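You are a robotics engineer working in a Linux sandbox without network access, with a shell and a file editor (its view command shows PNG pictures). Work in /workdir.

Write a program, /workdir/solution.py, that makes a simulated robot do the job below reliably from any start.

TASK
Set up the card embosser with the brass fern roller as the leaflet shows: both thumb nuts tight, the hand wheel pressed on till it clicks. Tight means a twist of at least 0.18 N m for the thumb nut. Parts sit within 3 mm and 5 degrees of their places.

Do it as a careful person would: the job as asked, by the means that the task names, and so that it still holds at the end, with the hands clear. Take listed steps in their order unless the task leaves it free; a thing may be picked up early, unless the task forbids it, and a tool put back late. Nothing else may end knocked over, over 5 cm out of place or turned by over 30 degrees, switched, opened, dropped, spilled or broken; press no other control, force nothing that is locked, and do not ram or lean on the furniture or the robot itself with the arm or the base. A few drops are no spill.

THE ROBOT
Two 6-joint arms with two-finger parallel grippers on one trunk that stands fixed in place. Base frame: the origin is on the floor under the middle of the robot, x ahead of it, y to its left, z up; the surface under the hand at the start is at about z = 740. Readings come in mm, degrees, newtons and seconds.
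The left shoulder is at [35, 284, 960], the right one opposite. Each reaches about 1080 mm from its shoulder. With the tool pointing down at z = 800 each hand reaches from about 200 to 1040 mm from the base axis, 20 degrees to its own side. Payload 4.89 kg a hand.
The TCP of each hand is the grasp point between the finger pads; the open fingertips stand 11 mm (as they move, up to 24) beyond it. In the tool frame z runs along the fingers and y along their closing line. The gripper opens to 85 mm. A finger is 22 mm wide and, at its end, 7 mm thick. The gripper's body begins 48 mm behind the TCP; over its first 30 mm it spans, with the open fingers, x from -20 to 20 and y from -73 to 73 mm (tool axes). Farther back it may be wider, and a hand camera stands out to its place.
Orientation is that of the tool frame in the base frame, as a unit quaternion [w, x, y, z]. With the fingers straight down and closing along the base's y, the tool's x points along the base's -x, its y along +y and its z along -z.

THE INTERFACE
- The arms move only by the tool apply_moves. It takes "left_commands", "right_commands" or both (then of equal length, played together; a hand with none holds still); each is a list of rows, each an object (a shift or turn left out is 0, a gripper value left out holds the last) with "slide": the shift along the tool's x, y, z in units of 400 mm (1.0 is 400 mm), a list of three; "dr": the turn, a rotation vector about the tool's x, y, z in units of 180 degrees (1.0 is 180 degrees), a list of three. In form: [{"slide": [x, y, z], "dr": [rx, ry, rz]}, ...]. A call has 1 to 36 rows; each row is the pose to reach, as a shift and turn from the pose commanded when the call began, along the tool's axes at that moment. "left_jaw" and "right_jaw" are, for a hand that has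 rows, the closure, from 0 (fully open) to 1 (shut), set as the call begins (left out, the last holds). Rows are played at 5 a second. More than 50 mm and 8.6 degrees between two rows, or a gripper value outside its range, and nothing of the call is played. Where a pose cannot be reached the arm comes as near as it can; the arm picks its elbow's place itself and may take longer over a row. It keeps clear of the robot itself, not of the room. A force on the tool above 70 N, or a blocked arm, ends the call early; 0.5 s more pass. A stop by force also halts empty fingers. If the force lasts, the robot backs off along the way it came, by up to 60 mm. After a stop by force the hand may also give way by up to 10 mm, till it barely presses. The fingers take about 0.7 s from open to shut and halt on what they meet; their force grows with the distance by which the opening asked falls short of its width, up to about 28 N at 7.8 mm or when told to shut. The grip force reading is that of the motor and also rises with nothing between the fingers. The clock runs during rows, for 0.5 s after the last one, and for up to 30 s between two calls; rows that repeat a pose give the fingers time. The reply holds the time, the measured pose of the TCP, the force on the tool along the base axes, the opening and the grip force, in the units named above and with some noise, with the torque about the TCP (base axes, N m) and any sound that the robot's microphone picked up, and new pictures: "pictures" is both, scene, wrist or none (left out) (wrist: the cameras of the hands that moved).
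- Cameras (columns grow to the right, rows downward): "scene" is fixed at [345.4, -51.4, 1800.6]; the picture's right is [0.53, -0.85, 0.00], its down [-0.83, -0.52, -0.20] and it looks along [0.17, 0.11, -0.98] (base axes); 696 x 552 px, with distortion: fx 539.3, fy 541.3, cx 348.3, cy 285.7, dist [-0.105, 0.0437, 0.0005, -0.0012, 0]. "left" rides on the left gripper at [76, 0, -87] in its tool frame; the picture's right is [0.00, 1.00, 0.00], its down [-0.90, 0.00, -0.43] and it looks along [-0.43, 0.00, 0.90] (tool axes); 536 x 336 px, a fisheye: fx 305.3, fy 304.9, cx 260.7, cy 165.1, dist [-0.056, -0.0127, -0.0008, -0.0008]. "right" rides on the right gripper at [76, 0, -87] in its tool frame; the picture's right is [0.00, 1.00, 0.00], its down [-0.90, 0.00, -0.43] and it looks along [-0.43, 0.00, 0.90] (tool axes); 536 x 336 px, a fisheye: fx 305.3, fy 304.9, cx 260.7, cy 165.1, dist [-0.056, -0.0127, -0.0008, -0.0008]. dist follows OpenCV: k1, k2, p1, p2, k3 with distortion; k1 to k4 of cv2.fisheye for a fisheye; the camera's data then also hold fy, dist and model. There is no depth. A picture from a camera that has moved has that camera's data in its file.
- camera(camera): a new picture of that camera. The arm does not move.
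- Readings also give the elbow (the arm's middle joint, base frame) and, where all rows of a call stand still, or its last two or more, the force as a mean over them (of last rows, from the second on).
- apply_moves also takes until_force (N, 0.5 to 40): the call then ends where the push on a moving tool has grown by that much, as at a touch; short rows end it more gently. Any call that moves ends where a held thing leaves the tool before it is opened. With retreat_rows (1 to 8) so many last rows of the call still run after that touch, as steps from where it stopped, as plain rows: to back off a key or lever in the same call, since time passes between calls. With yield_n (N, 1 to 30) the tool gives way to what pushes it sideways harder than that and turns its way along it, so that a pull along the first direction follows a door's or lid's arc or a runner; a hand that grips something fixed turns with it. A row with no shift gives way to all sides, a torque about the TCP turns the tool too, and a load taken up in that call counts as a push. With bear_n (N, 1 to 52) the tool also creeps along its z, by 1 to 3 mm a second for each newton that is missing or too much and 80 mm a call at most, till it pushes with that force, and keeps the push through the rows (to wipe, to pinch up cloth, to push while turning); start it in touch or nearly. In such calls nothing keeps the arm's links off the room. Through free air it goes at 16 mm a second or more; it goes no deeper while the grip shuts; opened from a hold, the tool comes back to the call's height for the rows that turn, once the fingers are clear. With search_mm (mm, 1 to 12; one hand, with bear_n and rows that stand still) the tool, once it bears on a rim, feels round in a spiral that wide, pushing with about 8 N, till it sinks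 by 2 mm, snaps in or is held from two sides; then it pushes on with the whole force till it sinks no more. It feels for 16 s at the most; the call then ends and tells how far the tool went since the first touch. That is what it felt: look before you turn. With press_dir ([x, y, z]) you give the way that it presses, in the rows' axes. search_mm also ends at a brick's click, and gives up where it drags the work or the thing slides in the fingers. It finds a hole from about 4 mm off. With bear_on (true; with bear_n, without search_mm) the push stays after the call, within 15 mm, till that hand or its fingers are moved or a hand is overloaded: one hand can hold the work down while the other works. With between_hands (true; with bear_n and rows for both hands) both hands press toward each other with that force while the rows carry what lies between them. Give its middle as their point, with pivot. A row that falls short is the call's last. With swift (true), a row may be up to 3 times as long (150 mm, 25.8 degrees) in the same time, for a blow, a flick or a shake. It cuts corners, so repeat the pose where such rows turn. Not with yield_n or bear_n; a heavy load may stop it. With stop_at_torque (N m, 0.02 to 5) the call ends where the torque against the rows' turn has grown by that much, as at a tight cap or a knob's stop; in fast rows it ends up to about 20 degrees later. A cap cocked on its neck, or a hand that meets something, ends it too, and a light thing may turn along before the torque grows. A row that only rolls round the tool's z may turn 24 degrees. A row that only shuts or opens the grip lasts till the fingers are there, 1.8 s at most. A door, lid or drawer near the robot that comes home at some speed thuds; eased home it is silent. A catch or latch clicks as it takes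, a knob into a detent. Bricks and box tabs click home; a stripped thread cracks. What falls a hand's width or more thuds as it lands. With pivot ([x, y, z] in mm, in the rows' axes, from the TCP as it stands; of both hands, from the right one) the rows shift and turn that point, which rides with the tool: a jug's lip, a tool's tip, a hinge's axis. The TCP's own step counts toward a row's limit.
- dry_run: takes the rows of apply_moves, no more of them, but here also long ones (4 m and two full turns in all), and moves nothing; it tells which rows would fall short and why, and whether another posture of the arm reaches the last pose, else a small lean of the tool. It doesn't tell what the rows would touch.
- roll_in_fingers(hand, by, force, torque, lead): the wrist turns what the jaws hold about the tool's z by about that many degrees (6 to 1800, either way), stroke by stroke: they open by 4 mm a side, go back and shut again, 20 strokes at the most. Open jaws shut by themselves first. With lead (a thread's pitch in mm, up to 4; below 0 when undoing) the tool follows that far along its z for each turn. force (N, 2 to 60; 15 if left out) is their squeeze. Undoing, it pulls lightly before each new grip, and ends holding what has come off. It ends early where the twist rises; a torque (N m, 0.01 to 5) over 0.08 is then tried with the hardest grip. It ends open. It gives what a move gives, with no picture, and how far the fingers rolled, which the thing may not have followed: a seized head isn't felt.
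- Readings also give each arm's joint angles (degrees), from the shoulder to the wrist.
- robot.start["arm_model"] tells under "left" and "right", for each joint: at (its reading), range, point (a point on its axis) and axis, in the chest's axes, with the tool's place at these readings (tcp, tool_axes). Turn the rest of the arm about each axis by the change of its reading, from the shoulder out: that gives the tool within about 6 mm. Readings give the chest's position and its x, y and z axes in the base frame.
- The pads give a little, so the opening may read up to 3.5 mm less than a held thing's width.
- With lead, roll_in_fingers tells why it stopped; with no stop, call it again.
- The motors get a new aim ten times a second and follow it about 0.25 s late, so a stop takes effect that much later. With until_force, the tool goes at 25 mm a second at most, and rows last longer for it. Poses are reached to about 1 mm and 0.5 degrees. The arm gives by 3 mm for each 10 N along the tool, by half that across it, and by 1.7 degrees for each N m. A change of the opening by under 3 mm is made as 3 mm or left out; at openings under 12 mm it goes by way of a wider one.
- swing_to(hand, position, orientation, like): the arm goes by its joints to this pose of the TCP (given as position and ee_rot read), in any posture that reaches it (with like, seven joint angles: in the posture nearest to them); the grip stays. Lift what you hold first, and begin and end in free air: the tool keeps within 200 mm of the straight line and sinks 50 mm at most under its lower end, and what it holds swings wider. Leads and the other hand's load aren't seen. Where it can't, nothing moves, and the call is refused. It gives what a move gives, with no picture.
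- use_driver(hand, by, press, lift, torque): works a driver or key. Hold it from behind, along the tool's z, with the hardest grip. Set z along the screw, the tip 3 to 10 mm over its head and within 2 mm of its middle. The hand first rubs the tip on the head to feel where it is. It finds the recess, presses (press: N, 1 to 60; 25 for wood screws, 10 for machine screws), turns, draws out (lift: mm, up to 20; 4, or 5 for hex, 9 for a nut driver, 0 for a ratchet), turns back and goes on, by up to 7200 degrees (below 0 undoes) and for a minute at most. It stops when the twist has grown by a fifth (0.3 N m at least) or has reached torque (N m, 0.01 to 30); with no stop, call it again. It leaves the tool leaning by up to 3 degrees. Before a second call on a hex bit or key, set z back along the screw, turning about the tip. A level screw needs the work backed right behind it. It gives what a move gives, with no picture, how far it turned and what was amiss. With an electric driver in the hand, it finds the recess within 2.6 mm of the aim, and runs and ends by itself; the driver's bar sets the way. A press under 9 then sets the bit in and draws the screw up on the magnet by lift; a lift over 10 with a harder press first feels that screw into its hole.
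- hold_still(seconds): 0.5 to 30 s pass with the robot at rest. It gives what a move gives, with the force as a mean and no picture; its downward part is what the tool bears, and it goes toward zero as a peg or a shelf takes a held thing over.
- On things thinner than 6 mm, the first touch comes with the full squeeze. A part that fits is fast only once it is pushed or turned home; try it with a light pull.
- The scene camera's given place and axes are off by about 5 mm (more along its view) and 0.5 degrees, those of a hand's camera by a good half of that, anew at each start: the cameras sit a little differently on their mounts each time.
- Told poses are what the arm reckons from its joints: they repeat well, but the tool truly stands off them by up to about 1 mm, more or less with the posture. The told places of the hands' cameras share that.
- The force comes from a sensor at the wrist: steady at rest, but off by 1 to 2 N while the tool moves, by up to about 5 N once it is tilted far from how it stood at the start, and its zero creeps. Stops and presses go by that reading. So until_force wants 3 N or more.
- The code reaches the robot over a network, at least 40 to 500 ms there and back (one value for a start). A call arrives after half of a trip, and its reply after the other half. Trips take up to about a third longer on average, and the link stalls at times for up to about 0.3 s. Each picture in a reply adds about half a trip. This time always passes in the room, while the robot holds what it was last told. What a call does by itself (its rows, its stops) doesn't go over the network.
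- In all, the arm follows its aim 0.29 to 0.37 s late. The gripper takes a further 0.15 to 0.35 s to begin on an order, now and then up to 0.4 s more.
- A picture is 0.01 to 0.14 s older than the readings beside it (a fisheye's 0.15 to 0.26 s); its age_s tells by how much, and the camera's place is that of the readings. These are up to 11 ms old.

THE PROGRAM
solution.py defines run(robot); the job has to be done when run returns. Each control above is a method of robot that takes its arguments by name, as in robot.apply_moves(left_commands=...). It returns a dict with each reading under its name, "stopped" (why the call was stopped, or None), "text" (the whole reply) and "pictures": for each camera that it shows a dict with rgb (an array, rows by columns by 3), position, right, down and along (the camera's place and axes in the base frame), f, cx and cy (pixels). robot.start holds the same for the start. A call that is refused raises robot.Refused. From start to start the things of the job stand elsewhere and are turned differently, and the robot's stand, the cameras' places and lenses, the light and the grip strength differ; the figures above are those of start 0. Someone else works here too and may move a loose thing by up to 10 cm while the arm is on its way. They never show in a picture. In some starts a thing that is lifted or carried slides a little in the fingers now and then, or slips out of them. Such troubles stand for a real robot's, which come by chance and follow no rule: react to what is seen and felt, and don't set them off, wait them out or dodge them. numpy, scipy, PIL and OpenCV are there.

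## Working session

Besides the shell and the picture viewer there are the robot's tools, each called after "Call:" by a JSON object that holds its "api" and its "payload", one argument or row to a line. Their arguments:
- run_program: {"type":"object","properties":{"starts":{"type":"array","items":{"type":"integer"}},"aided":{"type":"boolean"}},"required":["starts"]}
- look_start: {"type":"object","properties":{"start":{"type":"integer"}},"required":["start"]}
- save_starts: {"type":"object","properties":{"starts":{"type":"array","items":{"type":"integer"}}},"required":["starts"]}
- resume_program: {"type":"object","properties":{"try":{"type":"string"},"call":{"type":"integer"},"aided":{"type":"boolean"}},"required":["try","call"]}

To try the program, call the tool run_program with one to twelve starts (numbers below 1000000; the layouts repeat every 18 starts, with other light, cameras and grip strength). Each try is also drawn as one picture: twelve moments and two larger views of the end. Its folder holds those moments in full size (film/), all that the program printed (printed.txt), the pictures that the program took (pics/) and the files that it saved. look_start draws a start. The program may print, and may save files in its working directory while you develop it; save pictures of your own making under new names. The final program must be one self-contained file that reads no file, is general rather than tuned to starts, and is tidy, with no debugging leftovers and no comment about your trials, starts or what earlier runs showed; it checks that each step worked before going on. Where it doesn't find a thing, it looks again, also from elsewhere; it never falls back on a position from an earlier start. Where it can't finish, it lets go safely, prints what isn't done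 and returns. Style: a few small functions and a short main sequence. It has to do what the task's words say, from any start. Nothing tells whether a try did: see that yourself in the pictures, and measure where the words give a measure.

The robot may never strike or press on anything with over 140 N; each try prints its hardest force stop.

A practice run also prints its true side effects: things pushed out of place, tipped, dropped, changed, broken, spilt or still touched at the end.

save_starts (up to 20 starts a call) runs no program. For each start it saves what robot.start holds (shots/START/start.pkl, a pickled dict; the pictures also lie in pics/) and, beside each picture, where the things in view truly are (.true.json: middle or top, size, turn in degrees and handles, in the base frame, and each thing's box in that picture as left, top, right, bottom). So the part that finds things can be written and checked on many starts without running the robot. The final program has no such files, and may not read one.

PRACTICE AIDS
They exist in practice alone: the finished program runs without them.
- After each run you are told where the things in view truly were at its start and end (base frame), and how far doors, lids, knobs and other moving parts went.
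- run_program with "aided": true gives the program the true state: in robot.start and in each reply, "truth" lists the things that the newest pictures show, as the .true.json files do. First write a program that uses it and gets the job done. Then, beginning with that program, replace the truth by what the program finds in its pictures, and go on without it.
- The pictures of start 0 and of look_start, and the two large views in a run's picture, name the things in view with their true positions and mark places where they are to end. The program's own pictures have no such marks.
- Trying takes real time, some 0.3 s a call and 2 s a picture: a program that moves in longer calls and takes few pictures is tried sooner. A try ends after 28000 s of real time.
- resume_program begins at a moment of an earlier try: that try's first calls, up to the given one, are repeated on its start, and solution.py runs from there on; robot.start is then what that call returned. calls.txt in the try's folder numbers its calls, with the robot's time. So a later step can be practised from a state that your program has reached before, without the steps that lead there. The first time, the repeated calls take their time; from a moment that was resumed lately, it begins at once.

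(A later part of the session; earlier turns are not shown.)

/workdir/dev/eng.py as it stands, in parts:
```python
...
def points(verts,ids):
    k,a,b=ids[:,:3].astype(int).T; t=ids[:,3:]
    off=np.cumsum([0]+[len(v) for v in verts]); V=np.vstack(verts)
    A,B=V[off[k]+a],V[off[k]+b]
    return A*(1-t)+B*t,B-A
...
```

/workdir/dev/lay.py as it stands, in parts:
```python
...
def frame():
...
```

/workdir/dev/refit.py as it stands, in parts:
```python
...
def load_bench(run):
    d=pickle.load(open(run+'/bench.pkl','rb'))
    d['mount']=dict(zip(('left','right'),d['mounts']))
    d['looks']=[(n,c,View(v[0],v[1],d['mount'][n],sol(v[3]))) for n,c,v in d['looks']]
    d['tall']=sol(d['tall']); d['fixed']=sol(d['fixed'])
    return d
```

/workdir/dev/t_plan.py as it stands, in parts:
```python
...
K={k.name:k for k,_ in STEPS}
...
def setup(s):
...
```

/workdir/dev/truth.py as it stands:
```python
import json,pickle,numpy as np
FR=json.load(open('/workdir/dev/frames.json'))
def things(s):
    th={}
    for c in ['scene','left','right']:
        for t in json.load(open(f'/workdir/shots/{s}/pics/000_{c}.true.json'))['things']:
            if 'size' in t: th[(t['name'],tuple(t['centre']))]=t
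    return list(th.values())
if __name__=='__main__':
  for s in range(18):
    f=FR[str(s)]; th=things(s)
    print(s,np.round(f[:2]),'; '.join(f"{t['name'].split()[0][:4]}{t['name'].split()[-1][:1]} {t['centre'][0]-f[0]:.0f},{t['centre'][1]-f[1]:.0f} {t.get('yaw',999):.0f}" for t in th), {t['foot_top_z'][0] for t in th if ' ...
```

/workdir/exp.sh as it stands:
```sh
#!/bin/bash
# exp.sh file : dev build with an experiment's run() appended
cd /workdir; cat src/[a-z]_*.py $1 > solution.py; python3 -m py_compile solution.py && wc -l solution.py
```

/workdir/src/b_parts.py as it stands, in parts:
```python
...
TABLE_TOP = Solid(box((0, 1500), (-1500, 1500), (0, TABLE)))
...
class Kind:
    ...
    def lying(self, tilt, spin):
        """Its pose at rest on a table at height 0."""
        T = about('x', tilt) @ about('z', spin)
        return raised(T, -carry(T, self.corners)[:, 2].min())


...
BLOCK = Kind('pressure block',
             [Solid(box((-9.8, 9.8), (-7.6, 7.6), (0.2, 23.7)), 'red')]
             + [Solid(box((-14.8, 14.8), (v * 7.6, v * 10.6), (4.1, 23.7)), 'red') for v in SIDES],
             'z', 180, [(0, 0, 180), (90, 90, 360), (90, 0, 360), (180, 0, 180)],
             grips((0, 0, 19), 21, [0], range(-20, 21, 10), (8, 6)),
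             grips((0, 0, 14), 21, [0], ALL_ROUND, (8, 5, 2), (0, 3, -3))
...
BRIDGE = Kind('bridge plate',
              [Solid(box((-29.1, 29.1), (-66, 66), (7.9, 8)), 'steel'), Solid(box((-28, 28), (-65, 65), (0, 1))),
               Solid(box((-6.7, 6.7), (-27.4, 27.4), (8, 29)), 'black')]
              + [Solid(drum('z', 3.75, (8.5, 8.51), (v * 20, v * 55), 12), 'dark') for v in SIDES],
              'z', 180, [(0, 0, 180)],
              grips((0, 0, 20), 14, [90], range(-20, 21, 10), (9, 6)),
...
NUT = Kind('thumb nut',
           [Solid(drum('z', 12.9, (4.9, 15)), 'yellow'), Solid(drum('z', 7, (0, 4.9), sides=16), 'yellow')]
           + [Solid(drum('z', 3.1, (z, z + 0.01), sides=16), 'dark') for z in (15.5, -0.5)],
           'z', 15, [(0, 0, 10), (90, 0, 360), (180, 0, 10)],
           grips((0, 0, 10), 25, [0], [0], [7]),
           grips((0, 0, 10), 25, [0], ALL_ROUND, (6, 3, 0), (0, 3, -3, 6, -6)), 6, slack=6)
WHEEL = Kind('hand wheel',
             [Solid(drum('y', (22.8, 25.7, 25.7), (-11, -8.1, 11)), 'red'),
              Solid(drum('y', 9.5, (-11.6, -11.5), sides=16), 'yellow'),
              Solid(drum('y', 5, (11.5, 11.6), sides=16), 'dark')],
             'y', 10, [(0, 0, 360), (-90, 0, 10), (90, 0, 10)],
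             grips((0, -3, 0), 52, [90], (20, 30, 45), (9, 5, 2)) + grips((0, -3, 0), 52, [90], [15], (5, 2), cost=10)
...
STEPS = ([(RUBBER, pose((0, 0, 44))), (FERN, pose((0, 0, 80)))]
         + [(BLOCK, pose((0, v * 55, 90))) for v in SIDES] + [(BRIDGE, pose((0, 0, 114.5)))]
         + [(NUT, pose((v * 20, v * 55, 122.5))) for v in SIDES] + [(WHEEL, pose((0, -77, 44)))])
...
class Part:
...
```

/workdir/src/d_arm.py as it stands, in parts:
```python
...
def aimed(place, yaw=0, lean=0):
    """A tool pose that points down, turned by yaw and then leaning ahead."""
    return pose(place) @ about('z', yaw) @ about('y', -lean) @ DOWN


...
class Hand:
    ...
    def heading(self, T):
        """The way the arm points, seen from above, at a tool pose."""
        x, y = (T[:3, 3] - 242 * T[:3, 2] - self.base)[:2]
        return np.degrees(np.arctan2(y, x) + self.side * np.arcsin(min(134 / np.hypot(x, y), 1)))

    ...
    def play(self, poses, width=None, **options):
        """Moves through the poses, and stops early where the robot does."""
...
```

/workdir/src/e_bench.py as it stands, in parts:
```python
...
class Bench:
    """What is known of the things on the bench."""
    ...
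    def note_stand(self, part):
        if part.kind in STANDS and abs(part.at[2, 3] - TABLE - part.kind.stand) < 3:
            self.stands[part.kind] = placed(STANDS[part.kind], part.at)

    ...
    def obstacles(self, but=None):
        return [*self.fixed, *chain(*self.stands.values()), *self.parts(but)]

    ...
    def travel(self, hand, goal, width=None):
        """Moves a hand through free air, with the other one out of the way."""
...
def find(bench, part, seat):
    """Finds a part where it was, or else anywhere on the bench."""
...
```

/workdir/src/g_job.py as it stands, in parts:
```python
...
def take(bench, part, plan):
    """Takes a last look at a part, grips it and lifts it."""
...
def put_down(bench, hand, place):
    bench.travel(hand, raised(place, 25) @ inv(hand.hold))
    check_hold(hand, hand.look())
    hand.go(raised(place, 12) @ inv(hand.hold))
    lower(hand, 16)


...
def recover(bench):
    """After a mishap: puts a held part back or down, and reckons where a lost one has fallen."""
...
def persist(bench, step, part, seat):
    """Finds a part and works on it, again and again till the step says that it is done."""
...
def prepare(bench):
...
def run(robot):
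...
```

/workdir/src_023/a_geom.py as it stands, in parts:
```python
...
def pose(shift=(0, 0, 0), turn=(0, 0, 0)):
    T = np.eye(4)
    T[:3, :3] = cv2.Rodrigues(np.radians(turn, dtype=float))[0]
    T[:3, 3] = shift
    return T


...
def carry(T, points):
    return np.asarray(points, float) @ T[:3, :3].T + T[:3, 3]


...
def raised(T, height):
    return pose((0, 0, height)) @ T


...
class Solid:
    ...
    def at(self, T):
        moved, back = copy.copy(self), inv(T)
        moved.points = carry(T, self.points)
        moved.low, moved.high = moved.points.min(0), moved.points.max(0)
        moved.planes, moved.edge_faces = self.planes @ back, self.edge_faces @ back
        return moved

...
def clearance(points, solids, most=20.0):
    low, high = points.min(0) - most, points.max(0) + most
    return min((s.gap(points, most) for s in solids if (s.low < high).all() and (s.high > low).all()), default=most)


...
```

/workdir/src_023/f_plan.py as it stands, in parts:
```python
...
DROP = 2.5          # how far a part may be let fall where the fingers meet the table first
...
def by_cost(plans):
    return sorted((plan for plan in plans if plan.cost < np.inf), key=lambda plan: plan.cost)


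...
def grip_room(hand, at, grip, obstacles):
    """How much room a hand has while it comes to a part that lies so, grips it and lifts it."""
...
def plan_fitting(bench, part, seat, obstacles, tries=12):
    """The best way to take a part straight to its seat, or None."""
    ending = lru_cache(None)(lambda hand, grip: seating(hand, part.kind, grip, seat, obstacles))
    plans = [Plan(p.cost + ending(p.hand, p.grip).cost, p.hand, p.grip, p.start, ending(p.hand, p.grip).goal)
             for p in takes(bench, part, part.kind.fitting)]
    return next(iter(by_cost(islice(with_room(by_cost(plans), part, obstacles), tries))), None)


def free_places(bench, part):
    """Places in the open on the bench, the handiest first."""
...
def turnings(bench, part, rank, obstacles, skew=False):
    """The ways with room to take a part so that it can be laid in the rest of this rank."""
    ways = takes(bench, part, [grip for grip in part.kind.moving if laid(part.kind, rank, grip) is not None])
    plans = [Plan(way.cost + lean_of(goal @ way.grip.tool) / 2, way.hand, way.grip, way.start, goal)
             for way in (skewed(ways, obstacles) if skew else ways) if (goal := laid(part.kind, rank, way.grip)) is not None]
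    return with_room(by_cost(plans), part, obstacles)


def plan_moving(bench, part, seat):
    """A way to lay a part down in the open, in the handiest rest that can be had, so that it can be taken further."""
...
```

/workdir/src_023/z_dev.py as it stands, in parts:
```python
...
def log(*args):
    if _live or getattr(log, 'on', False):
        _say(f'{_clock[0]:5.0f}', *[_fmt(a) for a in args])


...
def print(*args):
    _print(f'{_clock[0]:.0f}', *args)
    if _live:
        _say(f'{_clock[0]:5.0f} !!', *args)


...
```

```bash
cd /workdir && cat dev/t_far.py dev/t_plan.py | head -90
```

```text
from refit import *
import t_plan
from truth import things
def real(run,layout):
    d=load_bench(run); b=t_plan.setup(layout)
    for h,f in zip(b.hands,d['frames']): h.frame=f
    stands=[s for p in b.loose for s in placed({FERN:CRADLE,WHEEL:CHOCK}.get(p.kind,[]),p.at)]
    b.frame=d["frame"]; find_leaflet(b,[v for n,c,v in d['looks'] if c=='look_round'][:2]); b.fixed+=stands
    return b
if __name__=='__main__':
  for s in (59,60,61,62):
    b=real(f'/workdir/runs/019_start{s}',s%18)
    for p in b.loose:
        if p.at[0,3]>b.frame[0,3]+50 and p.kind not in(FERN,RUBBER):
            ways=takes(b,p,p.kind.moving)
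            for nm,obs in(('now',b.obstacles(p)),('built',b.fixed+[ASSEMBLED.at(b.frame)])):
                rooms=sorted(((grip_room(w.hand,w.start,w.grip,obs),i) for i,w in enumerate(ways)),reverse=True)[:1]
                print(s,p.kind.name,S._fmt(p.at),nm,len(ways),[(round(r,1),round(ways[i].cost),ways[i].grip.width,round(lean_of(ways[i].start@ways[i].grip.tool))) for r,i in rooms])
import sys,time,pickle
sys.path.insert(0,'/workdir'); sys.path.insert(0,'/workdir/dev')
import solution as S
from solution import *
from truth import things,FR
K={k.name:k for k,_ in STEPS}
class R:
    Refused=KeyError
    def __init__(s,st): s.start=st
def play(self,poses,width=None,**o):
    prev=self.at
    for T in poses:
        d=inv(prev)@T; assert norm(d[:3,3])<50 and norm(turn_of(d))<8.6,(d,); prev=T
        if self.load:
            p=carry(inv(self.frame),(T@self.hold)[:3,3]); stats['minx']=min(stats['minx'],p[0]); stats['maxz']=max(stats['maxz'],p[2]); stats['rows']+=1
    self.at=poses[-1]
    if width is not None: self.width=width
Hand.play=play; Hand.look=lambda s:None
stats=dict(minx=0,maxz=0,rows=0)
def setup(s):
    b=Bench(R(pickle.load(open(f'/workdir/shots/{s}/start.pkl','rb'))))
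    b.frame=pose((*FR[str(s)][:2],741))
    for h in b.hands: h.frame=b.frame
    leaf=b.frame@pose((86,0,0))
    for t in things(s):
        n=t['name']; c=t['centre']; y=t.get('yaw',0)
        if n=='embosser leaflet': leaf=pose((c[0]-102,c[1],740),(0,0,y+90))
        if n not in K: continue
        k=K[n]
        if k in(RUBBER,FERN):
            T=pose(c,(0,0,y))
            if k is RUBBER: T=T@pose((0,8.5,0))
        elif k is WHEEL: T=pose(c,(0,0,y+180))
        elif k is NUT: T=pose((*c[:2],740))
        else: T=pose((*c[:2],740),(0,0,y+90))
        b.loose.append(Part(k,T,0.8))
        b.fixed+=placed({FERN:CRADLE,WHEEL:CHOCK}.get(k,[]),T)
    b.tall=placed(FRAME,b.frame)+placed(LEAFLET,leaf)
    b.fixed+=placed(FRAME,b.frame)+[WALL.at(b.frame)]+placed(LEAFLET_BULK,leaf)
    return b
def step(b,part,seat):
    kind=part.kind; out=[]
    for _ in range(6):
        t=time.time()
        n=len(close_views(b,part))
        f=plan_fitting(b,part,seat,b.obstacles(part)); p=f or plan_moving(b,part,seat)
        h,g=p.hand,p.grip
        room=grip_room(h,p.start,g,b.obstacles(part))
        b.travel(h,backed(p.start@g.tool,STAND_OFF),g.opening)
        h.at=raised(p.start@g.tool,LIFT); h.load=part; h.hold=inv(g.tool); h.width=g.width
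        stats.update(minx=0,maxz=0,rows=0)
        b.travel(h,(way_in(kind,p.goal,kind.entry+LINE_UP) if f else raised(p.goal,25))@g.tool)
        out.append(f"{'fit' if f else 'MOVE'} {h.name[0]} v{n} c{p.cost:.0f}/{g.cost:.0f} room{room:.0f} lean{lean_of(p.start@g.tool):.0f}>{lean_of(p.goal@g.tool):.0f} rows{stats['rows']} x{stats['minx']:.0f} z{stats['maxz']:.0f} {time.time()-t:.1f}s"+('' if f else S._fmt(inv(b.frame)@p.goal)))
        h.load=None; part.at=p.goal; h.at=backed(p.goal@g.tool,STAND_OFF); h.width=g.width+7
        if f: break
    assert len(close_views(b,part))==2
    if kind in(NUT,WHEEL):
        h,g,at=fastening(b,part,seat,NUT.fitting if kind is NUT else PRESSING)
        b.travel(h,way_in(kind,at,30)@g.tool,31 if kind is NUT else 0)
        out.append(f'fasten {h.name[0]} roll{h.roll(at@g.tool):.0f} lean{lean_of(at@g.tool):.0f} st{h.stretch(at@g.tool):.0f}')
    b.loose.remove(part); b.fitted.append(part)
    return out
if __name__=='__main__':
  for s in map(int,sys.argv[1:]):
    b=setup(s); print('start',s)
    for kind,seat in STEPS:
        part=min((p for p in b.loose if p.kind is kind),key=lambda p:apart(p.at,b.frame@seat))
        try: print('  ',kind.name[:6],' | '.join(step(b,part,seat)))
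        except Trouble as e:
            print('  ',kind.name,'TROUBLE',e)
            for h in b.hands: h.load=None; h.at=h.home
            part.at=b.frame@seat; b.loose.remove(part); b.fitted.append(part)
```

```bash
cd /workdir && cat > dev/t_map.py <<'EOF'
"""t_map.py run kind : where on the bench a part can be taken with the embosser built so far"""
from refit import *
import t_plan
from multiprocessing import Pool
def bench_of(run):
    d=load_bench('/workdir/runs/'+run); b=t_plan.setup(int(run.split('start')[1])%18)
    for h,f in zip(b.hands,d['frames']): h.frame=f
    b.frame=d['frame']; b.tall=d['tall']; b.fixed=[TABLE_TOP]+d['fixed'][1:]; b.stands={}
    b.loose=[Part(K[n],T,s) for n,T,s in d['loose']]
    for p in b.loose: b.note_stand(p)
    return b
b=bench_of(sys.argv[1]); idx=int(sys.argv[2]); kind,seat=STEPS[idx]
b.fitted=[Part(k,b.frame@s) for k,s in STEPS[:idx]]; b.loose=[p for p in b.loose if p.kind is WHEEL]
def one(xy):
    part=Part(kind,pose((*(b.frame[:2,3]+xy),740),(0,0,(xy[0]*7+xy[1]*3)%180))@kind.lying(0,0))
    if clearance(carry(part.at,kind.skin),[s for s in b.obstacles() if s is not TABLE_TOP])<0.5: return '#'
    if plan_fitting(b,part,seat,b.obstacles(part),1): return '.'
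    try: plan_moving(b,part,seat); return 'm'
    except Trouble: return 'X'
if __name__=='__main__':
    ys=list(range(140,-281,-20))
    print('frame',b.frame[:3,3].round(),'leaflet',(b.tall[-1].points.min(0)-b.frame[:3,3]).round(),(b.tall[-1].points.max(0)-b.frame[:3,3]).round())
    with Pool(2) as P:
        for x in range(145,-96,-20): print(f'{x:5d}',' '.join(P.map(one,[(x,y) for y in ys])),flush=True)
EOF
time python3 dev/t_map.py 026_start119 5
```

```text
frame [835. -25. 740.] leaflet [  82. -146.    2.] [241. 277. 266.]
  145 # # # # # # # # # # # # # # # m m m m m m m
  125 # # # # # # # # # # # # # # # m m m m # # #
  105 # # # # # # # # # # # # # # # # m m m # # #
   85 # # # # # # # # # # # # # # # # m m m # # #
   65 . . . # X # # X # # m m m m m m m m m # # #
   45 . . . # # # # # # # # # m m m m m m m # # #
   25 . . m # # # # # # # # # m m m m m m m m m m
    5 . m m # # # # # # # # # m m m m m m m m m m
  -15 . . m # # # # # # # # # m m m m m m m m m m
  -35 . . m # # # # # # # # # m m m m m m m m m m
  -55 . . . # # # # # # # # # . m m m m m m m m m
  -75 . . . . m m m m m m m . . . . m m m m m m m
  -95 . . . . . . . . . . . . . . . . m m m m m m
real	2m28.492s
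user	4m11.380s
sys	0m0.104s
```

```bash
cd /workdir && cat > dev/exp7.py <<'EOF'


def force_rest(bench, part, rank):
    kind, obstacles, places = part.kind, bench.obstacles(part), free_places(bench, part)
    others = [solid for solid in obstacles if solid is not TABLE_TOP]
    for plan, place in product(by_cost(islice(turnings(bench, part, rank, obstacles), 12))[:4], places):
        goals = [pose(place, (0, 0, yaw)) @ plan.goal for yaw in np.random.permutation(range(0, 360, 30))]
        for goal in goals:
            if grip_room(plan.hand, raised(goal, DROP), plan.grip, obstacles) > 10 and clearance(carry(goal, kind.skin), others) >= 20:
                take(bench, part, plan)
                put_down(bench, plan.hand, goal)
                return True
    log('EXP no way to rank', rank)


def fittable(bench, part, seat):
    if plan_fitting(bench, part, seat, bench.obstacles(part)):
        return True
    plan = plan_moving(bench, part, seat)
    take(bench, part, plan)
    put_down(bench, plan.hand, plan.goal)


def drop(bench, part, seat, height, lean):
    plan = plan_fitting(bench, part, seat, bench.obstacles(part))
    take(bench, part, plan)
    hand = plan.hand
    place = free_places(bench, part)[0]
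    T = aimed(place + (60, 0, height + 30), hand.heading(hand.at), 0)
    bench.travel(hand, T)
    T = aimed(place + (60, 0, height + 30), hand.heading(T) + np.random.uniform(-60, 60), lean)
    bench.travel(hand, T)
    hand.load = None
    way = np.r_[-np.sign((T - bench.frame)[1, 3]) * np.array([0, 1]), 0.5]
    hand.play([pose(way * d) @ T for d in (20, 40, 60, 80)], hand.width + 10)
    part.at = pose(way * 40) @ T @ hand.hold
    hand.lost = part
    recover(bench)


def run(robot):
    bench = Bench(robot)
    prepare(bench)
    seats = dict(STEPS)
    near = lambda kind: min((p for p in bench.loose if p.kind is kind), key=lambda p: p.at[0, 3])
    nut, block, bridge = near(NUT), near(BLOCK), near(BRIDGE)
    for part, ranks in ((nut, (1, 2)), (block, (np.random.choice((1, 2)), 3))):
        try:
            seat = seats[part.kind]
            for rank in ranks:
                find(bench, part, seat)
                force_rest(bench, part, rank)
            log('EXP laid', part.kind.name, ranks)
            persist(bench, fittable, part, seat)
            print('EXP flipped back', part.kind.name)
        except Trouble as e:
            print('EXP TROUBLE', e)
            recover(bench)
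    for part in (block, nut, bridge, block, nut):
        try:
            seat = seats[part.kind]
            persist(bench, fittable, part, seat)
            height, lean = np.random.uniform(30, 120), np.random.uniform(0, 30)
            drop(bench, part, seat, height, lean)
            log('EXP dropped', part.kind.name, height, lean)
            persist(bench, fittable, part, seat)
            print('EXP got back', part.kind.name)
        except Trouble as e:
            print('EXP TROUBLE', e)
            recover(bench)
EOF
./exp.sh dev/exp7.py
```

```text
1546 solution.py
```

Call:
{"api": "run_program", "payload": {
  "starts": [126,127,135,136,138,141]
}}

```text
start 126: the program ran to its end; ended at 836 s after 323 calls; force stops 0; side effects: none; picture: runs/027_start126/film.png
truly, at the start (base frame, mm): rubber roller middle [578.0, 313.0, 772.0], turned 31.0 degrees; fern roller middle [635.0, 357.0, 772.0], turned 31.0 degrees; pressure block middle [580.0, -271.0, 752.0], turned -101.0 degrees; pressure block middle [823.0, -256.0, 752.0], turned 67.0 degrees; bridge plate middle [568.0, 70.0, 755.0], turned 99.0 degrees; thumb nut middle [667.0, -181.0, 747.0], turned 134.0 degrees; thumb nut middle [562.0, -161.0, 747.0], turned 81.0 degrees; hand wheel middle [833.0, -182.0, 772.0], turned -142.0 degrees; ribbed roller middle [697.0, 394.0, 772.0], turned 31.0 degrees; roller cradle middle [636.0, 357.0, 757.0], turned -59.0 degrees; embosser leaflet middle [873.0, 87.0, 873.0], turned -90.0 degrees
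truly, at the end (base frame, mm): rubber roller middle [578.0, 313.0, 772.0], turned 31.0 degrees; fern roller middle [635.0, 357.0, 772.0], turned 31.0 degrees; pressure block middle [556.0, -184.0, 752.0], turned -120.0 degrees; pressure block middle [823.0, -256.0, 752.0], turned 67.0 degrees; bridge plate middle [548.0, 152.0, 755.0], turned 106.0 degrees; thumb nut middle [668.0, -180.0, 747.0], turned 131.0 degrees; thumb nut middle [623.0, -107.0, 747.0], turned -127.0 degrees; hand wheel middle [833.0, -182.0, 772.0], turned -142.0 degrees; chock block middle [832.0, -184.0, 746.0], turned -52.0 degrees; embosser leaflet middle [873.0, 87.0, 873.0], turned -90.0 degrees; roller cradle middle [636.0, 357.0, 757.0], turned -59.0 degrees; gift tray middle [555.0, 670.0, 760.0], turned -90.0 degrees; ribbed roller middle [697.0, 394.0, 772.0], turned 31.0 degrees
235 EXP flipped back thumb nut
332 Trying again: the pressure block slipped out of the fingers.
392 EXP flipped back pressure block
489 EXP got back pressure block
537 EXP got back thumb nut
566 EXP TROUBLE the bridge plate slipped out of the fingers
663 EXP got back pressure block
776 Trying again: the thumb nut slipped out of the fingers.
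836 EXP got back thumb nut

start 127: the program ran to its end; ended at 807 s after 310 calls; force stops 0; side effects: none; picture: runs/027_start127/film.png
truly, at the start (base frame, mm): rubber roller middle [593.0, 364.0, 772.0], turned 5.0 degrees; fern roller middle [664.0, 378.0, 772.0], turned 5.0 degrees; pressure block middle [598.0, 72.0, 752.0], turned -75.0 degrees; pressure block middle [768.0, -104.0, 752.0], turned 53.0 degrees; bridge plate middle [674.0, -153.0, 755.0], turned 82.0 degrees; thumb nut middle [610.0, -22.0, 747.0], turned 121.0 degrees; thumb nut middle [604.0, -324.0, 747.0], turned -116.0 degrees; hand wheel middle [846.0, -271.0, 772.0], turned 141.0 degrees; roller cradle middle [665.0, 378.0, 757.0], turned -85.0 degrees; ribbed roller middle [736.0, 384.0, 772.0], turned 5.0 degrees
truly, at the end (base frame, mm): rubber roller middle [593.0, 364.0, 772.0], turned 5.0 degrees; fern roller middle [664.0, 378.0, 772.0], turned 5.0 degrees; pressure block middle [604.0, 95.0, 752.0], turned -180.0 degrees; pressure block middle [768.0, -104.0, 752.0], turned 53.0 degrees; bridge plate middle [701.0, -141.0, 755.0], turned -15.0 degrees; thumb nut middle [610.0, -22.0, 747.0], turned 121.0 degrees; thumb nut middle [696.0, -187.0, 747.0], turned 78.0 degrees; hand wheel middle [846.0, -271.0, 772.0], turned 141.0 degrees; chock block middle [845.0, -270.0, 746.0], turned -129.0 degrees; embosser leaflet middle [908.0, 65.0, 873.0], turned -89.0 degrees; roller cradle middle [665.0, 378.0, 757.0], turned -85.0 degrees; yellow t-shirt middle [633.0, -646.0, 762.0], its own corners (two of the hem, then the upper outer ends) [[614.0, -698.0, 743.0], [632.0, -639.0, 742.0], [700.0, -667.0, 741.0], [521.0, -596.0, 741.0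]], the middle of its top edge [641.0, -589.0, 742.0], 22% lying open; gift tray middle [605.0, 670.0, 760.0], turned -90.0 degrees; ribbed roller middle [736.0, 384.0, 772.0], turned 5.0 degrees
231 EXP flipped back thumb nut
411 EXP flipped back pressure block
499 EXP got back pressure block
628 EXP got back thumb nut
670 EXP got back bridge plate
763 EXP got back pressure block
807 EXP got back thumb nut

start 135: the program ran to its end; ended at 820 s after 335 calls; force stops 0; side effects: none; picture: runs/027_start135/film.png
truly, at the start (base frame, mm): rubber roller middle [546.0, 207.0, 772.0], turned -14.0 degrees; fern roller middle [618.0, 198.0, 772.0], turned -14.0 degrees; pressure block middle [642.0, -442.0, 752.0], turned -116.0 degrees; pressure block middle [581.0, -18.0, 752.0], turned 178.0 degrees; bridge plate middle [665.0, -346.0, 755.0], turned -153.0 degrees; thumb nut middle [836.0, -331.0, 747.0], turned -29.0 degrees; thumb nut middle [557.0, -91.0, 747.0], turned 104.0 degrees; hand wheel middle [913.0, -370.0, 772.0], turned -156.0 degrees; ribbed roller middle [687.0, 180.0, 772.0], turned -14.0 degrees; roller cradle middle [618.0, 197.0, 757.0], turned -104.0 degrees; embosser leaflet middle [852.0, 9.0, 873.0], turned -92.0 degrees
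truly, at the end (base frame, mm): rubber roller middle [546.0, 207.0, 772.0], turned -14.0 degrees; fern roller middle [618.0, 198.0, 772.0], turned -14.0 degrees; pressure block middle [642.0, -442.0, 752.0], turned -116.0 degrees; pressure block middle [556.0, -14.0, 752.0], turned -150.0 degrees; bridge plate middle [740.0, -277.0, 755.0], turned -155.0 degrees; thumb nut middle [836.0, -331.0, 747.0], turned -29.0 degrees; thumb nut middle [615.0, -150.0, 747.0], turned 93.0 degrees; hand wheel middle [913.0, -370.0, 772.0], turned -156.0 degrees; embosser leaflet middle [852.0, 9.0, 873.0], turned -92.0 degrees; gift tray middle [555.0, 520.0, 760.0], turned -90.0 degrees; chock block middle [911.0, -370.0, 746.0], turned -66.0 degrees; ribbed roller middle [687.0, 180.0, 772.0], turned -14.0 degrees; roller cradle middle [618.0, 197.0, 757.0], turned -104.0 degrees
192 Trying again: the thumb nut slipped out of the fingers.
247 EXP flipped back thumb nut
416 EXP flipped back pressure block
532 Trying again: the pressure block slipped out of the fingers.
547 EXP got back pressure block
630 EXP got back thumb nut
667 EXP got back bridge plate
765 EXP got back pressure block
820 EXP got back thumb nut

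start 136: the program ran to its end; ended at 678 s after 280 calls; force stops 0; side effects: none; picture: runs/027_start136/film.png
truly, at the start (base frame, mm): rubber roller middle [704.0, 424.0, 772.0], turned -1.0 degrees; fern roller middle [776.0, 432.0, 772.0], turned -1.0 degrees; pressure block middle [572.0, 323.0, 752.0], turned 75.0 degrees; pressure block middle [535.0, -280.0, 752.0], turned 120.0 degrees; bridge plate middle [678.0, -150.0, 755.0], turned -128.0 degrees; thumb nut middle [834.0, -227.0, 747.0], turned 59.0 degrees; thumb nut middle [584.0, 136.0, 747.0], turned -106.0 degrees; hand wheel middle [844.0, -131.0, 772.0], turned -176.0 degrees; roller cradle middle [777.0, 432.0, 757.0], turned -91.0 degrees; ribbed roller middle [848.0, 431.0, 772.0], turned -1.0 degrees; gift tray middle [555.0, 720.0, 760.0], turned -90.0 degrees
truly, at the end (base frame, mm): rubber roller middle [704.0, 424.0, 772.0], turned -1.0 degrees; fern roller middle [776.0, 432.0, 772.0], turned -1.0 degrees; pressure block middle [572.0, 323.0, 752.0], turned 75.0 degrees; pressure block middle [586.0, -55.0, 752.0], turned 90.0 degrees; bridge plate middle [719.0, -124.0, 755.0], turned -134.0 degrees; thumb nut middle [834.0, -227.0, 747.0], turned 59.0 degrees; thumb nut middle [600.0, 103.0, 747.0], turned -129.0 degrees; hand wheel middle [844.0, -131.0, 772.0], turned -176.0 degrees; embosser leaflet middle [892.0, 133.0, 873.0], turned -88.0 degrees; yellow t-shirt middle [583.0, -596.0, 762.0], its own corners (two of the hem, then the upper outer ends) [[564.0, -648.0, 743.0], [582.0, -589.0, 742.0], [650.0, -617.0, 741.0], [471.0, -546.0, 741.0]], the middle of its top edge [591.0, -539.0, 742.0], 22% lying open; roller cradle middle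 [777.0, 432.0, 757.0], turned -91.0 degrees; chock block middle [843.0, -131.0, 746.0], turned -86.0 degrees; ribbed roller middle [848.0, 431.0, 772.0], turned -1.0 degrees
166 EXP flipped back thumb nut
220 EXP TROUBLE the pressure block is no longer where it was
357 EXP got back pressure block
499 EXP got back thumb nut
542 EXP got back bridge plate
623 EXP got back pressure block
678 EXP got back thumb nut

start 138: the program ran to its end; ended at 1655 s after 740 calls; force stops 0; side effects: none; picture: runs/027_start138/film.png
truly, at the start (base frame, mm): rubber roller middle [701.0, 349.0, 772.0], turned 8.0 degrees; fern roller middle [771.0, 367.0, 772.0], turned 8.0 degrees; pressure block middle [578.0, -48.0, 752.0], turned 129.0 degrees; pressure block middle [728.0, -197.0, 752.0], turned -151.0 degrees; bridge plate middle [690.0, -338.0, 755.0], turned 93.0 degrees; thumb nut middle [558.0, 60.0, 747.0], turned 134.0 degrees; thumb nut middle [653.0, -211.0, 747.0], turned 137.0 degrees; hand wheel middle [860.0, -238.0, 772.0], turned 170.0 degrees; chock block middle [858.0, -238.0, 746.0], turned -100.0 degrees
truly, at the end (base frame, mm): rubber roller middle [701.0, 349.0, 772.0], turned 8.0 degrees; fern roller middle [771.0, 367.0, 772.0], turned 8.0 degrees; pressure block middle [554.0, 84.0, 752.0], turned 90.0 degrees; pressure block middle [728.0, -197.0, 752.0], turned -151.0 degrees; bridge plate middle [724.0, -304.0, 755.0], turned -126.0 degrees; thumb nut middle [590.0, 205.0, 752.0], turned 90.0 degrees; thumb nut middle [653.0, -211.0, 747.0], turned 137.0 degrees; hand wheel middle [860.0, -238.0, 772.0], turned 170.0 degrees; roller cradle middle [772.0, 367.0, 757.0], turned -82.0 degrees; ribbed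 roller middle [843.0, 377.0, 772.0], turned 8.0 degrees; embosser leaflet middle [864.0, 26.0, 873.0], turned -88.0 degrees; yellow t-shirt middle [583.0, -696.0, 762.0], its own corners (two of the hem, then the upper outer ends) [[564.0, -748.0, 743.0], [582.0, -689.0, 742.0], [650.0, -717.0, 741.0], [471.0, -646.0, 741.0]], the middle of its top edge [591.0, -639.0, 742.0], 22% lying open; gift tray middle [555.0, 620.0, 760.0], turned -90.0 degrees
234 EXP flipped back thumb nut
336 EXP flipped back pressure block
482 EXP got back pressure block
581 EXP got back thumb nut
627 EXP got back bridge plate
752 EXP got back pressure block
1655 EXP TROUBLE the thumb nut could not be fitted

start 141: the program ran to its end; ended at 2607 s after 1039 calls; force stops 1, the hardest at 105 N; side effects: none; picture: runs/027_start141/film.png
truly, at the start (base frame, mm): rubber roller middle [695.0, 338.0, 772.0], turned 10.0 degrees; fern roller middle [765.0, 359.0, 772.0], turned 10.0 degrees; pressure block middle [759.0, 192.0, 752.0], turned -84.0 degrees; pressure block middle [1008.0, -287.0, 752.0], turned -30.0 degrees; bridge plate middle [785.0, -80.0, 755.0], turned -58.0 degrees; thumb nut middle [735.0, -251.0, 747.0], turned 29.0 degrees; thumb nut middle [891.0, -208.0, 747.0], turned -23.0 degrees; hand wheel middle [1027.0, -221.0, 772.0], turned 164.0 degrees; roller cradle middle [765.0, 360.0, 757.0], turned -80.0 degrees; ribbed roller middle [835.0, 372.0, 772.0], turned 10.0 degrees; gift tray middle [705.0, 670.0, 760.0], turned -90.0 degrees
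truly, at the end (base frame, mm): rubber roller middle [695.0, 338.0, 772.0], turned 10.0 degrees; fern roller middle [765.0, 359.0, 772.0], turned 10.0 degrees; pressure block middle [718.0, 53.0, 755.0], turned 90.0 degrees; pressure block middle [1008.0, -287.0, 752.0], turned -30.0 degrees; bridge plate middle [771.0, -101.0, 755.0], turned -20.0 degrees; thumb nut middle [773.0, -265.0, 747.0], turned -68.0 degrees; thumb nut middle [891.0, -208.0, 747.0], turned -23.0 degrees; hand wheel middle [1027.0, -221.0, 772.0], turned 164.0 degrees; chock block middle [1025.0, -220.0, 746.0], turned -106.0 degrees; yellow t-shirt middle [733.0, -646.0, 762.0], its own corners (two of the hem, then the upper outer ends) [[714.0, -698.0, 743.0], [732.0, -639.0, 742.0], [800.0, -667.0, 741.0], [621.0, -596.0, 741.0]], the middle of its top edge [741.0, -589.0, 742.0], 22% lying open
139 EXP TROUBLE the thumb nut slipped out of the fingers
162 EXP TROUBLE the pressure block is no longer where it was
488 Trying again: the pressure block slipped out of the fingers.
1232 EXP TROUBLE the pressure block could not be fitted
1370 EXP got back thumb nut
1425 EXP got back bridge plate
2238 Trying again: the pressure block slipped out of the fingers.
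2458 EXP TROUBLE the pressure block could not be fitted
2607 EXP got back thumb nut
```

```bash
cd /workdir && awk '$1+0>=752 || $2+0>=752' runs/027_start138/log.txt | grep -v "stopped:" | cut -c1-200 | head -60
```

```text
  752 recognise pressure block <554.4 84.8 741.4 | 0.5 -0.1 179.8> ((0.99, <554.6 84.3 739.8 | 0.0 0.0 0.3>))
   [k053_inspect]   752 !! EXP got back pressure block
  760 recognise thumb nut <584.4 205.0 740.5 | 0.0 0.0 28.3> ((0.93, <584.2 205.1 740.5 | 0.0 0.0 28.4>))
  770   gripped <0.5 -0.1 -0.5 | -0.0 -0.0 -0.1> 25.50 37.70 [1.00 0.00 0.20]
  776   gripped <-0.7 0.2 0.1 | -0.0 0.0 -0.0> 26.10 38.40 [0.80 0.20 0.80]
  783   gripped <-0.4 -0.1 -0.2 | 0.1 -0.0 0.1> 24.10 37.90 [0.60 -0.20 0.60]
  792 EXP dropped thumb nut 100.57 21.83
  800 recognise thumb nut <654.1 167.2 743.1 | 2.1 -21.7 11.1> ((0.85, <692.2 196.6 755.5 | 175.1 41.8 0.0>))
   [k056_inspect]   811 recognise thumb nut <692.2 196.6 755.5 | 175.1 41.8 0.0> ((0.88, <692.4 196.8 755.5 | 174.0 46.2 0.0>))
  822   gripped <0.1 -0.1 0.8 | 0.1 0.3 0.0> 26.10 37.50 [2.80 0.60 -1.70]
   [k059_hold]   830   hold 1.00 <-1.4 0.1 2.1 | 0.0 0.0 0.0> 1.00 <-1.9 0.1 2.7 | -0.0 -1.5 -0.0>
  833   set down <584.3 205.6 750.9 | 90.8 -52.6 90.9> [2.00 0.80 -4.20]
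  848 recognise thumb nut <584.3 205.6 750.9 | 90.8 -52.6 90.9> ((0.58, <587.8 208.1 752.9 | 87.7 24.0 24.0>))
  860   gripped <0.5 -0.1 -0.2 | -0.2 -0.1 0.2> 24.10 37.80 [0.80 -0.50 0.30]
   [k062_hold]   865   hold 0.97 <-1.0 0.1 1.7 | 0.0 0.0 0.0> 1.00 <-1.4 0.1 2.3 | -0.0 1.6 -0.0>
  868   set down <584.4 205.4 751.4 | -0.1 90.0 -0.1> [0.90 -0.20 0.60]
  881 recognise thumb nut <584.4 205.4 751.4 | -0.1 90.0 -0.1> ((0.83, <583.0 205.4 752.9 | 68.9 69.9 69.9>))
  889   gripped <0.1 -0.1 -0.0 | 0.0 -0.2 0.0> 24.10 37.50 [1.10 -0.40 0.70]
   [k065_hold]   893   hold 0.97 <-1.2 0.2 1.8 | 0.0 0.0 0.0> 1.00 <-1.5 0.2 2.3 | -0.0 1.9 0.0>
  896   set down <583.9 205.7 751.2 | 0.1 90.1 -0.1> [1.10 -0.80 0.90]
  908 recognise thumb nut <583.9 205.7 751.2 | 0.1 90.1 -0.1> ((0.80, <582.3 205.4 752.9 | 69.3 69.3 69.3>))
  917   gripped <0.0 -0.5 0.1 | -0.2 0.3 0.0> 24.10 37.80 [0.70 -0.30 0.40]
   [k068_hold]   921   hold 1.00 <-1.2 0.2 1.4 | 0.0 0.0 0.0> 1.00 <-1.3 0.2 1.8 | 0.0 2.0 0.0>
  924   set down <584.6 205.2 751.4 | 0.2 90.0 0.2> [1.20 -0.50 0.30]
  936 recognise thumb nut <584.6 205.2 751.4 | 0.2 90.0 0.2> ((0.86, <583.4 204.9 752.9 | 69.4 69.0 69.0>))
  945   gripped <0.5 -0.0 0.4 | -0.3 -0.1 0.0> 24.10 37.90 [0.70 -1.10 0.30]
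   [k071_hold]   948   hold 1.00 <-0.9 0.2 1.6 | 0.0 0.0 0.0> 1.00 <-1.1 0.2 2.0 | 0.0 1.6 0.0>
  952   set down <584.6 205.8 751.4 | -0.0 90.0 0.5> [1.40 -0.90 0.60]
  963 recognise thumb nut <584.6 205.8 751.4 | -0.0 90.0 0.5> ((0.87, <583.3 205.7 752.9 | 69.2 69.5 69.5>))
  972   gripped <0.1 -0.0 -0.3 | -0.0 -0.0 -0.1> 24.10 37.50 [0.70 -0.50 -0.30]
   [k074_hold]   976   hold 0.97 <-1.0 0.2 1.6 | 0.0 0.0 0.0> 1.00 <-1.2 0.2 2.0 | -0.0 2.0 -0.0>
  979   set down <584.2 205.1 751.3 | 0.1 90.0 -0.1> [0.90 -0.60 0.90]
  992 recognise thumb nut <584.2 205.1 751.3 | 0.1 90.0 -0.1> ((0.78, <582.9 205.1 752.9 | 69.3 69.3 69.3>))
 1000   gripped <-0.1 0.5 -0.3 | -0.3 0.1 0.0> 24.10 38.20 [0.30 -1.10 0.90]
   [k077_hold]  1004   hold 1.00 <-1.0 0.0 1.3 | 0.0 0.0 0.0> 1.00 <-1.2 0.1 1.7 | 0.0 1.9 0.0>
 1007   set down <584.9 205.0 751.4 | -0.2 90.0 0.2> [0.50 -0.70 1.10]
 1020 recognise thumb nut <584.9 205.0 751.4 | -0.2 90.0 0.2> ((0.71, <583.4 205.0 753.0 | 5.2 90.8 6.7>))
 1028   gripped <0.2 0.3 0.0 | 0.2 0.0 0.2> 24.10 38.00 [0.40 -0.20 0.40]
   [k080_hold]  1032   hold 1.00 <-1.3 0.0 0.9 | 0.0 0.0 0.0> 1.00 <-1.6 0.0 1.4 | -0.0 1.8 0.0>
 1035   set down <584.2 204.9 751.1 | 0.3 90.1 0.1> [0.50 -0.80 0.90]
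 1048 recognise thumb nut <584.2 204.9 751.1 | 0.3 90.1 0.1> ((0.82, <582.8 204.3 752.9 | 69.1 69.6 69.6>))
 1056   gripped <0.3 -0.0 -0.1 | -0.3 0.1 0.2> 24.10 37.50 [0.30 -1.00 0.40]
   [k083_hold]  1059   hold 1.00 <-1.1 0.1 1.6 | 0.0 0.0 0.0> 1.00 <-1.3 0.1 2.0 | 0.0 2.4 -0.0>
 1062   set down <584.3 205.9 751.4 | -0.0 89.7 -0.0> [0.80 -1.30 0.10]
 1074 recognise thumb nut <584.3 205.9 751.4 | -0.0 89.7 -0.0> ((0.87, <583.2 205.6 752.9 | 69.2 69.4 69.4>))
 1083   gripped <-0.2 0.2 0.5 | -0.5 -0.1 -0.2> 24.10 37.70 [0.10 -1.30 0.00]
   [k086_hold]  1087   hold 1.00 <-1.0 0.2 1.2 | 0.0 0.0 0.0> 1.00 <-1.3 0.2 1.7 | -0.0 2.4 0.0>
 1090   set down <584.8 205.2 751.7 | -0.1 89.9 -0.3> [0.50 -0.50 0.80]
 1103 recognise thumb nut <584.8 205.2 751.7 | -0.1 89.9 -0.3> ((0.78, <583.7 205.1 752.9 | 68.8 70.0 70.0>))
 1112   gripped <-0.2 -0.4 0.2 | -0.0 0.1 -0.2> 24.10 37.60 [0.90 -1.00 -0.30]
   [k089_hold]  1115   hold 1.00 <-1.1 0.0 1.7 | 0.0 0.0 0.0> 1.00 <-1.3 0.0 2.1 | 0.0 2.2 0.0>
 1118   set down <584.7 205.6 751.3 | 0.1 90.0 0.1> [0.50 -1.30 0.50]
 1130 recognise thumb nut <584.7 205.6 751.3 | 0.1 90.0 0.1> ((0.84, <583.4 205.3 752.9 | 68.7 70.1 70.1>))
 1139   gripped <0.3 -0.3 -0.1 | -0.0 0.1 -0.0> 24.10 38.20 [0.60 -1.10 0.00]
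   [k092_hold]  1143   hold 1.00 <-1.1 0.2 1.6 | 0.0 0.0 0.0> 1.00 <-1.3 0.2 1.9 | -0.0 2.3 -0.0>
 1146   set down <584.3 205.4 751.2 | 0.2 90.0 -0.2> [0.50 -1.20 0.40]
 1157 recognise thumb nut <584.3 205.4 751.2 | 0.2 90.0 -0.2> ((0.87, <583.2 205.1 752.9 | 69.5 68.9 68.9>))
 1166   gripped <0.5 0.1 -0.0 | 0.3 -0.0 0.2> 24.10 37.80 [0.20 -0.70 -0.10]
   [k095_hold]  1170   hold 1.00 <-1.2 0.1 1.5 | 0.0 0.0 0.0> 1.00 <-1.5 0.1 2.1 | 0.0 2.7 0.0>
 1173   set down <584.6 205.0 751.5 | -0.4 89.9 -0.0> [0.00 -0.90 0.10]
```

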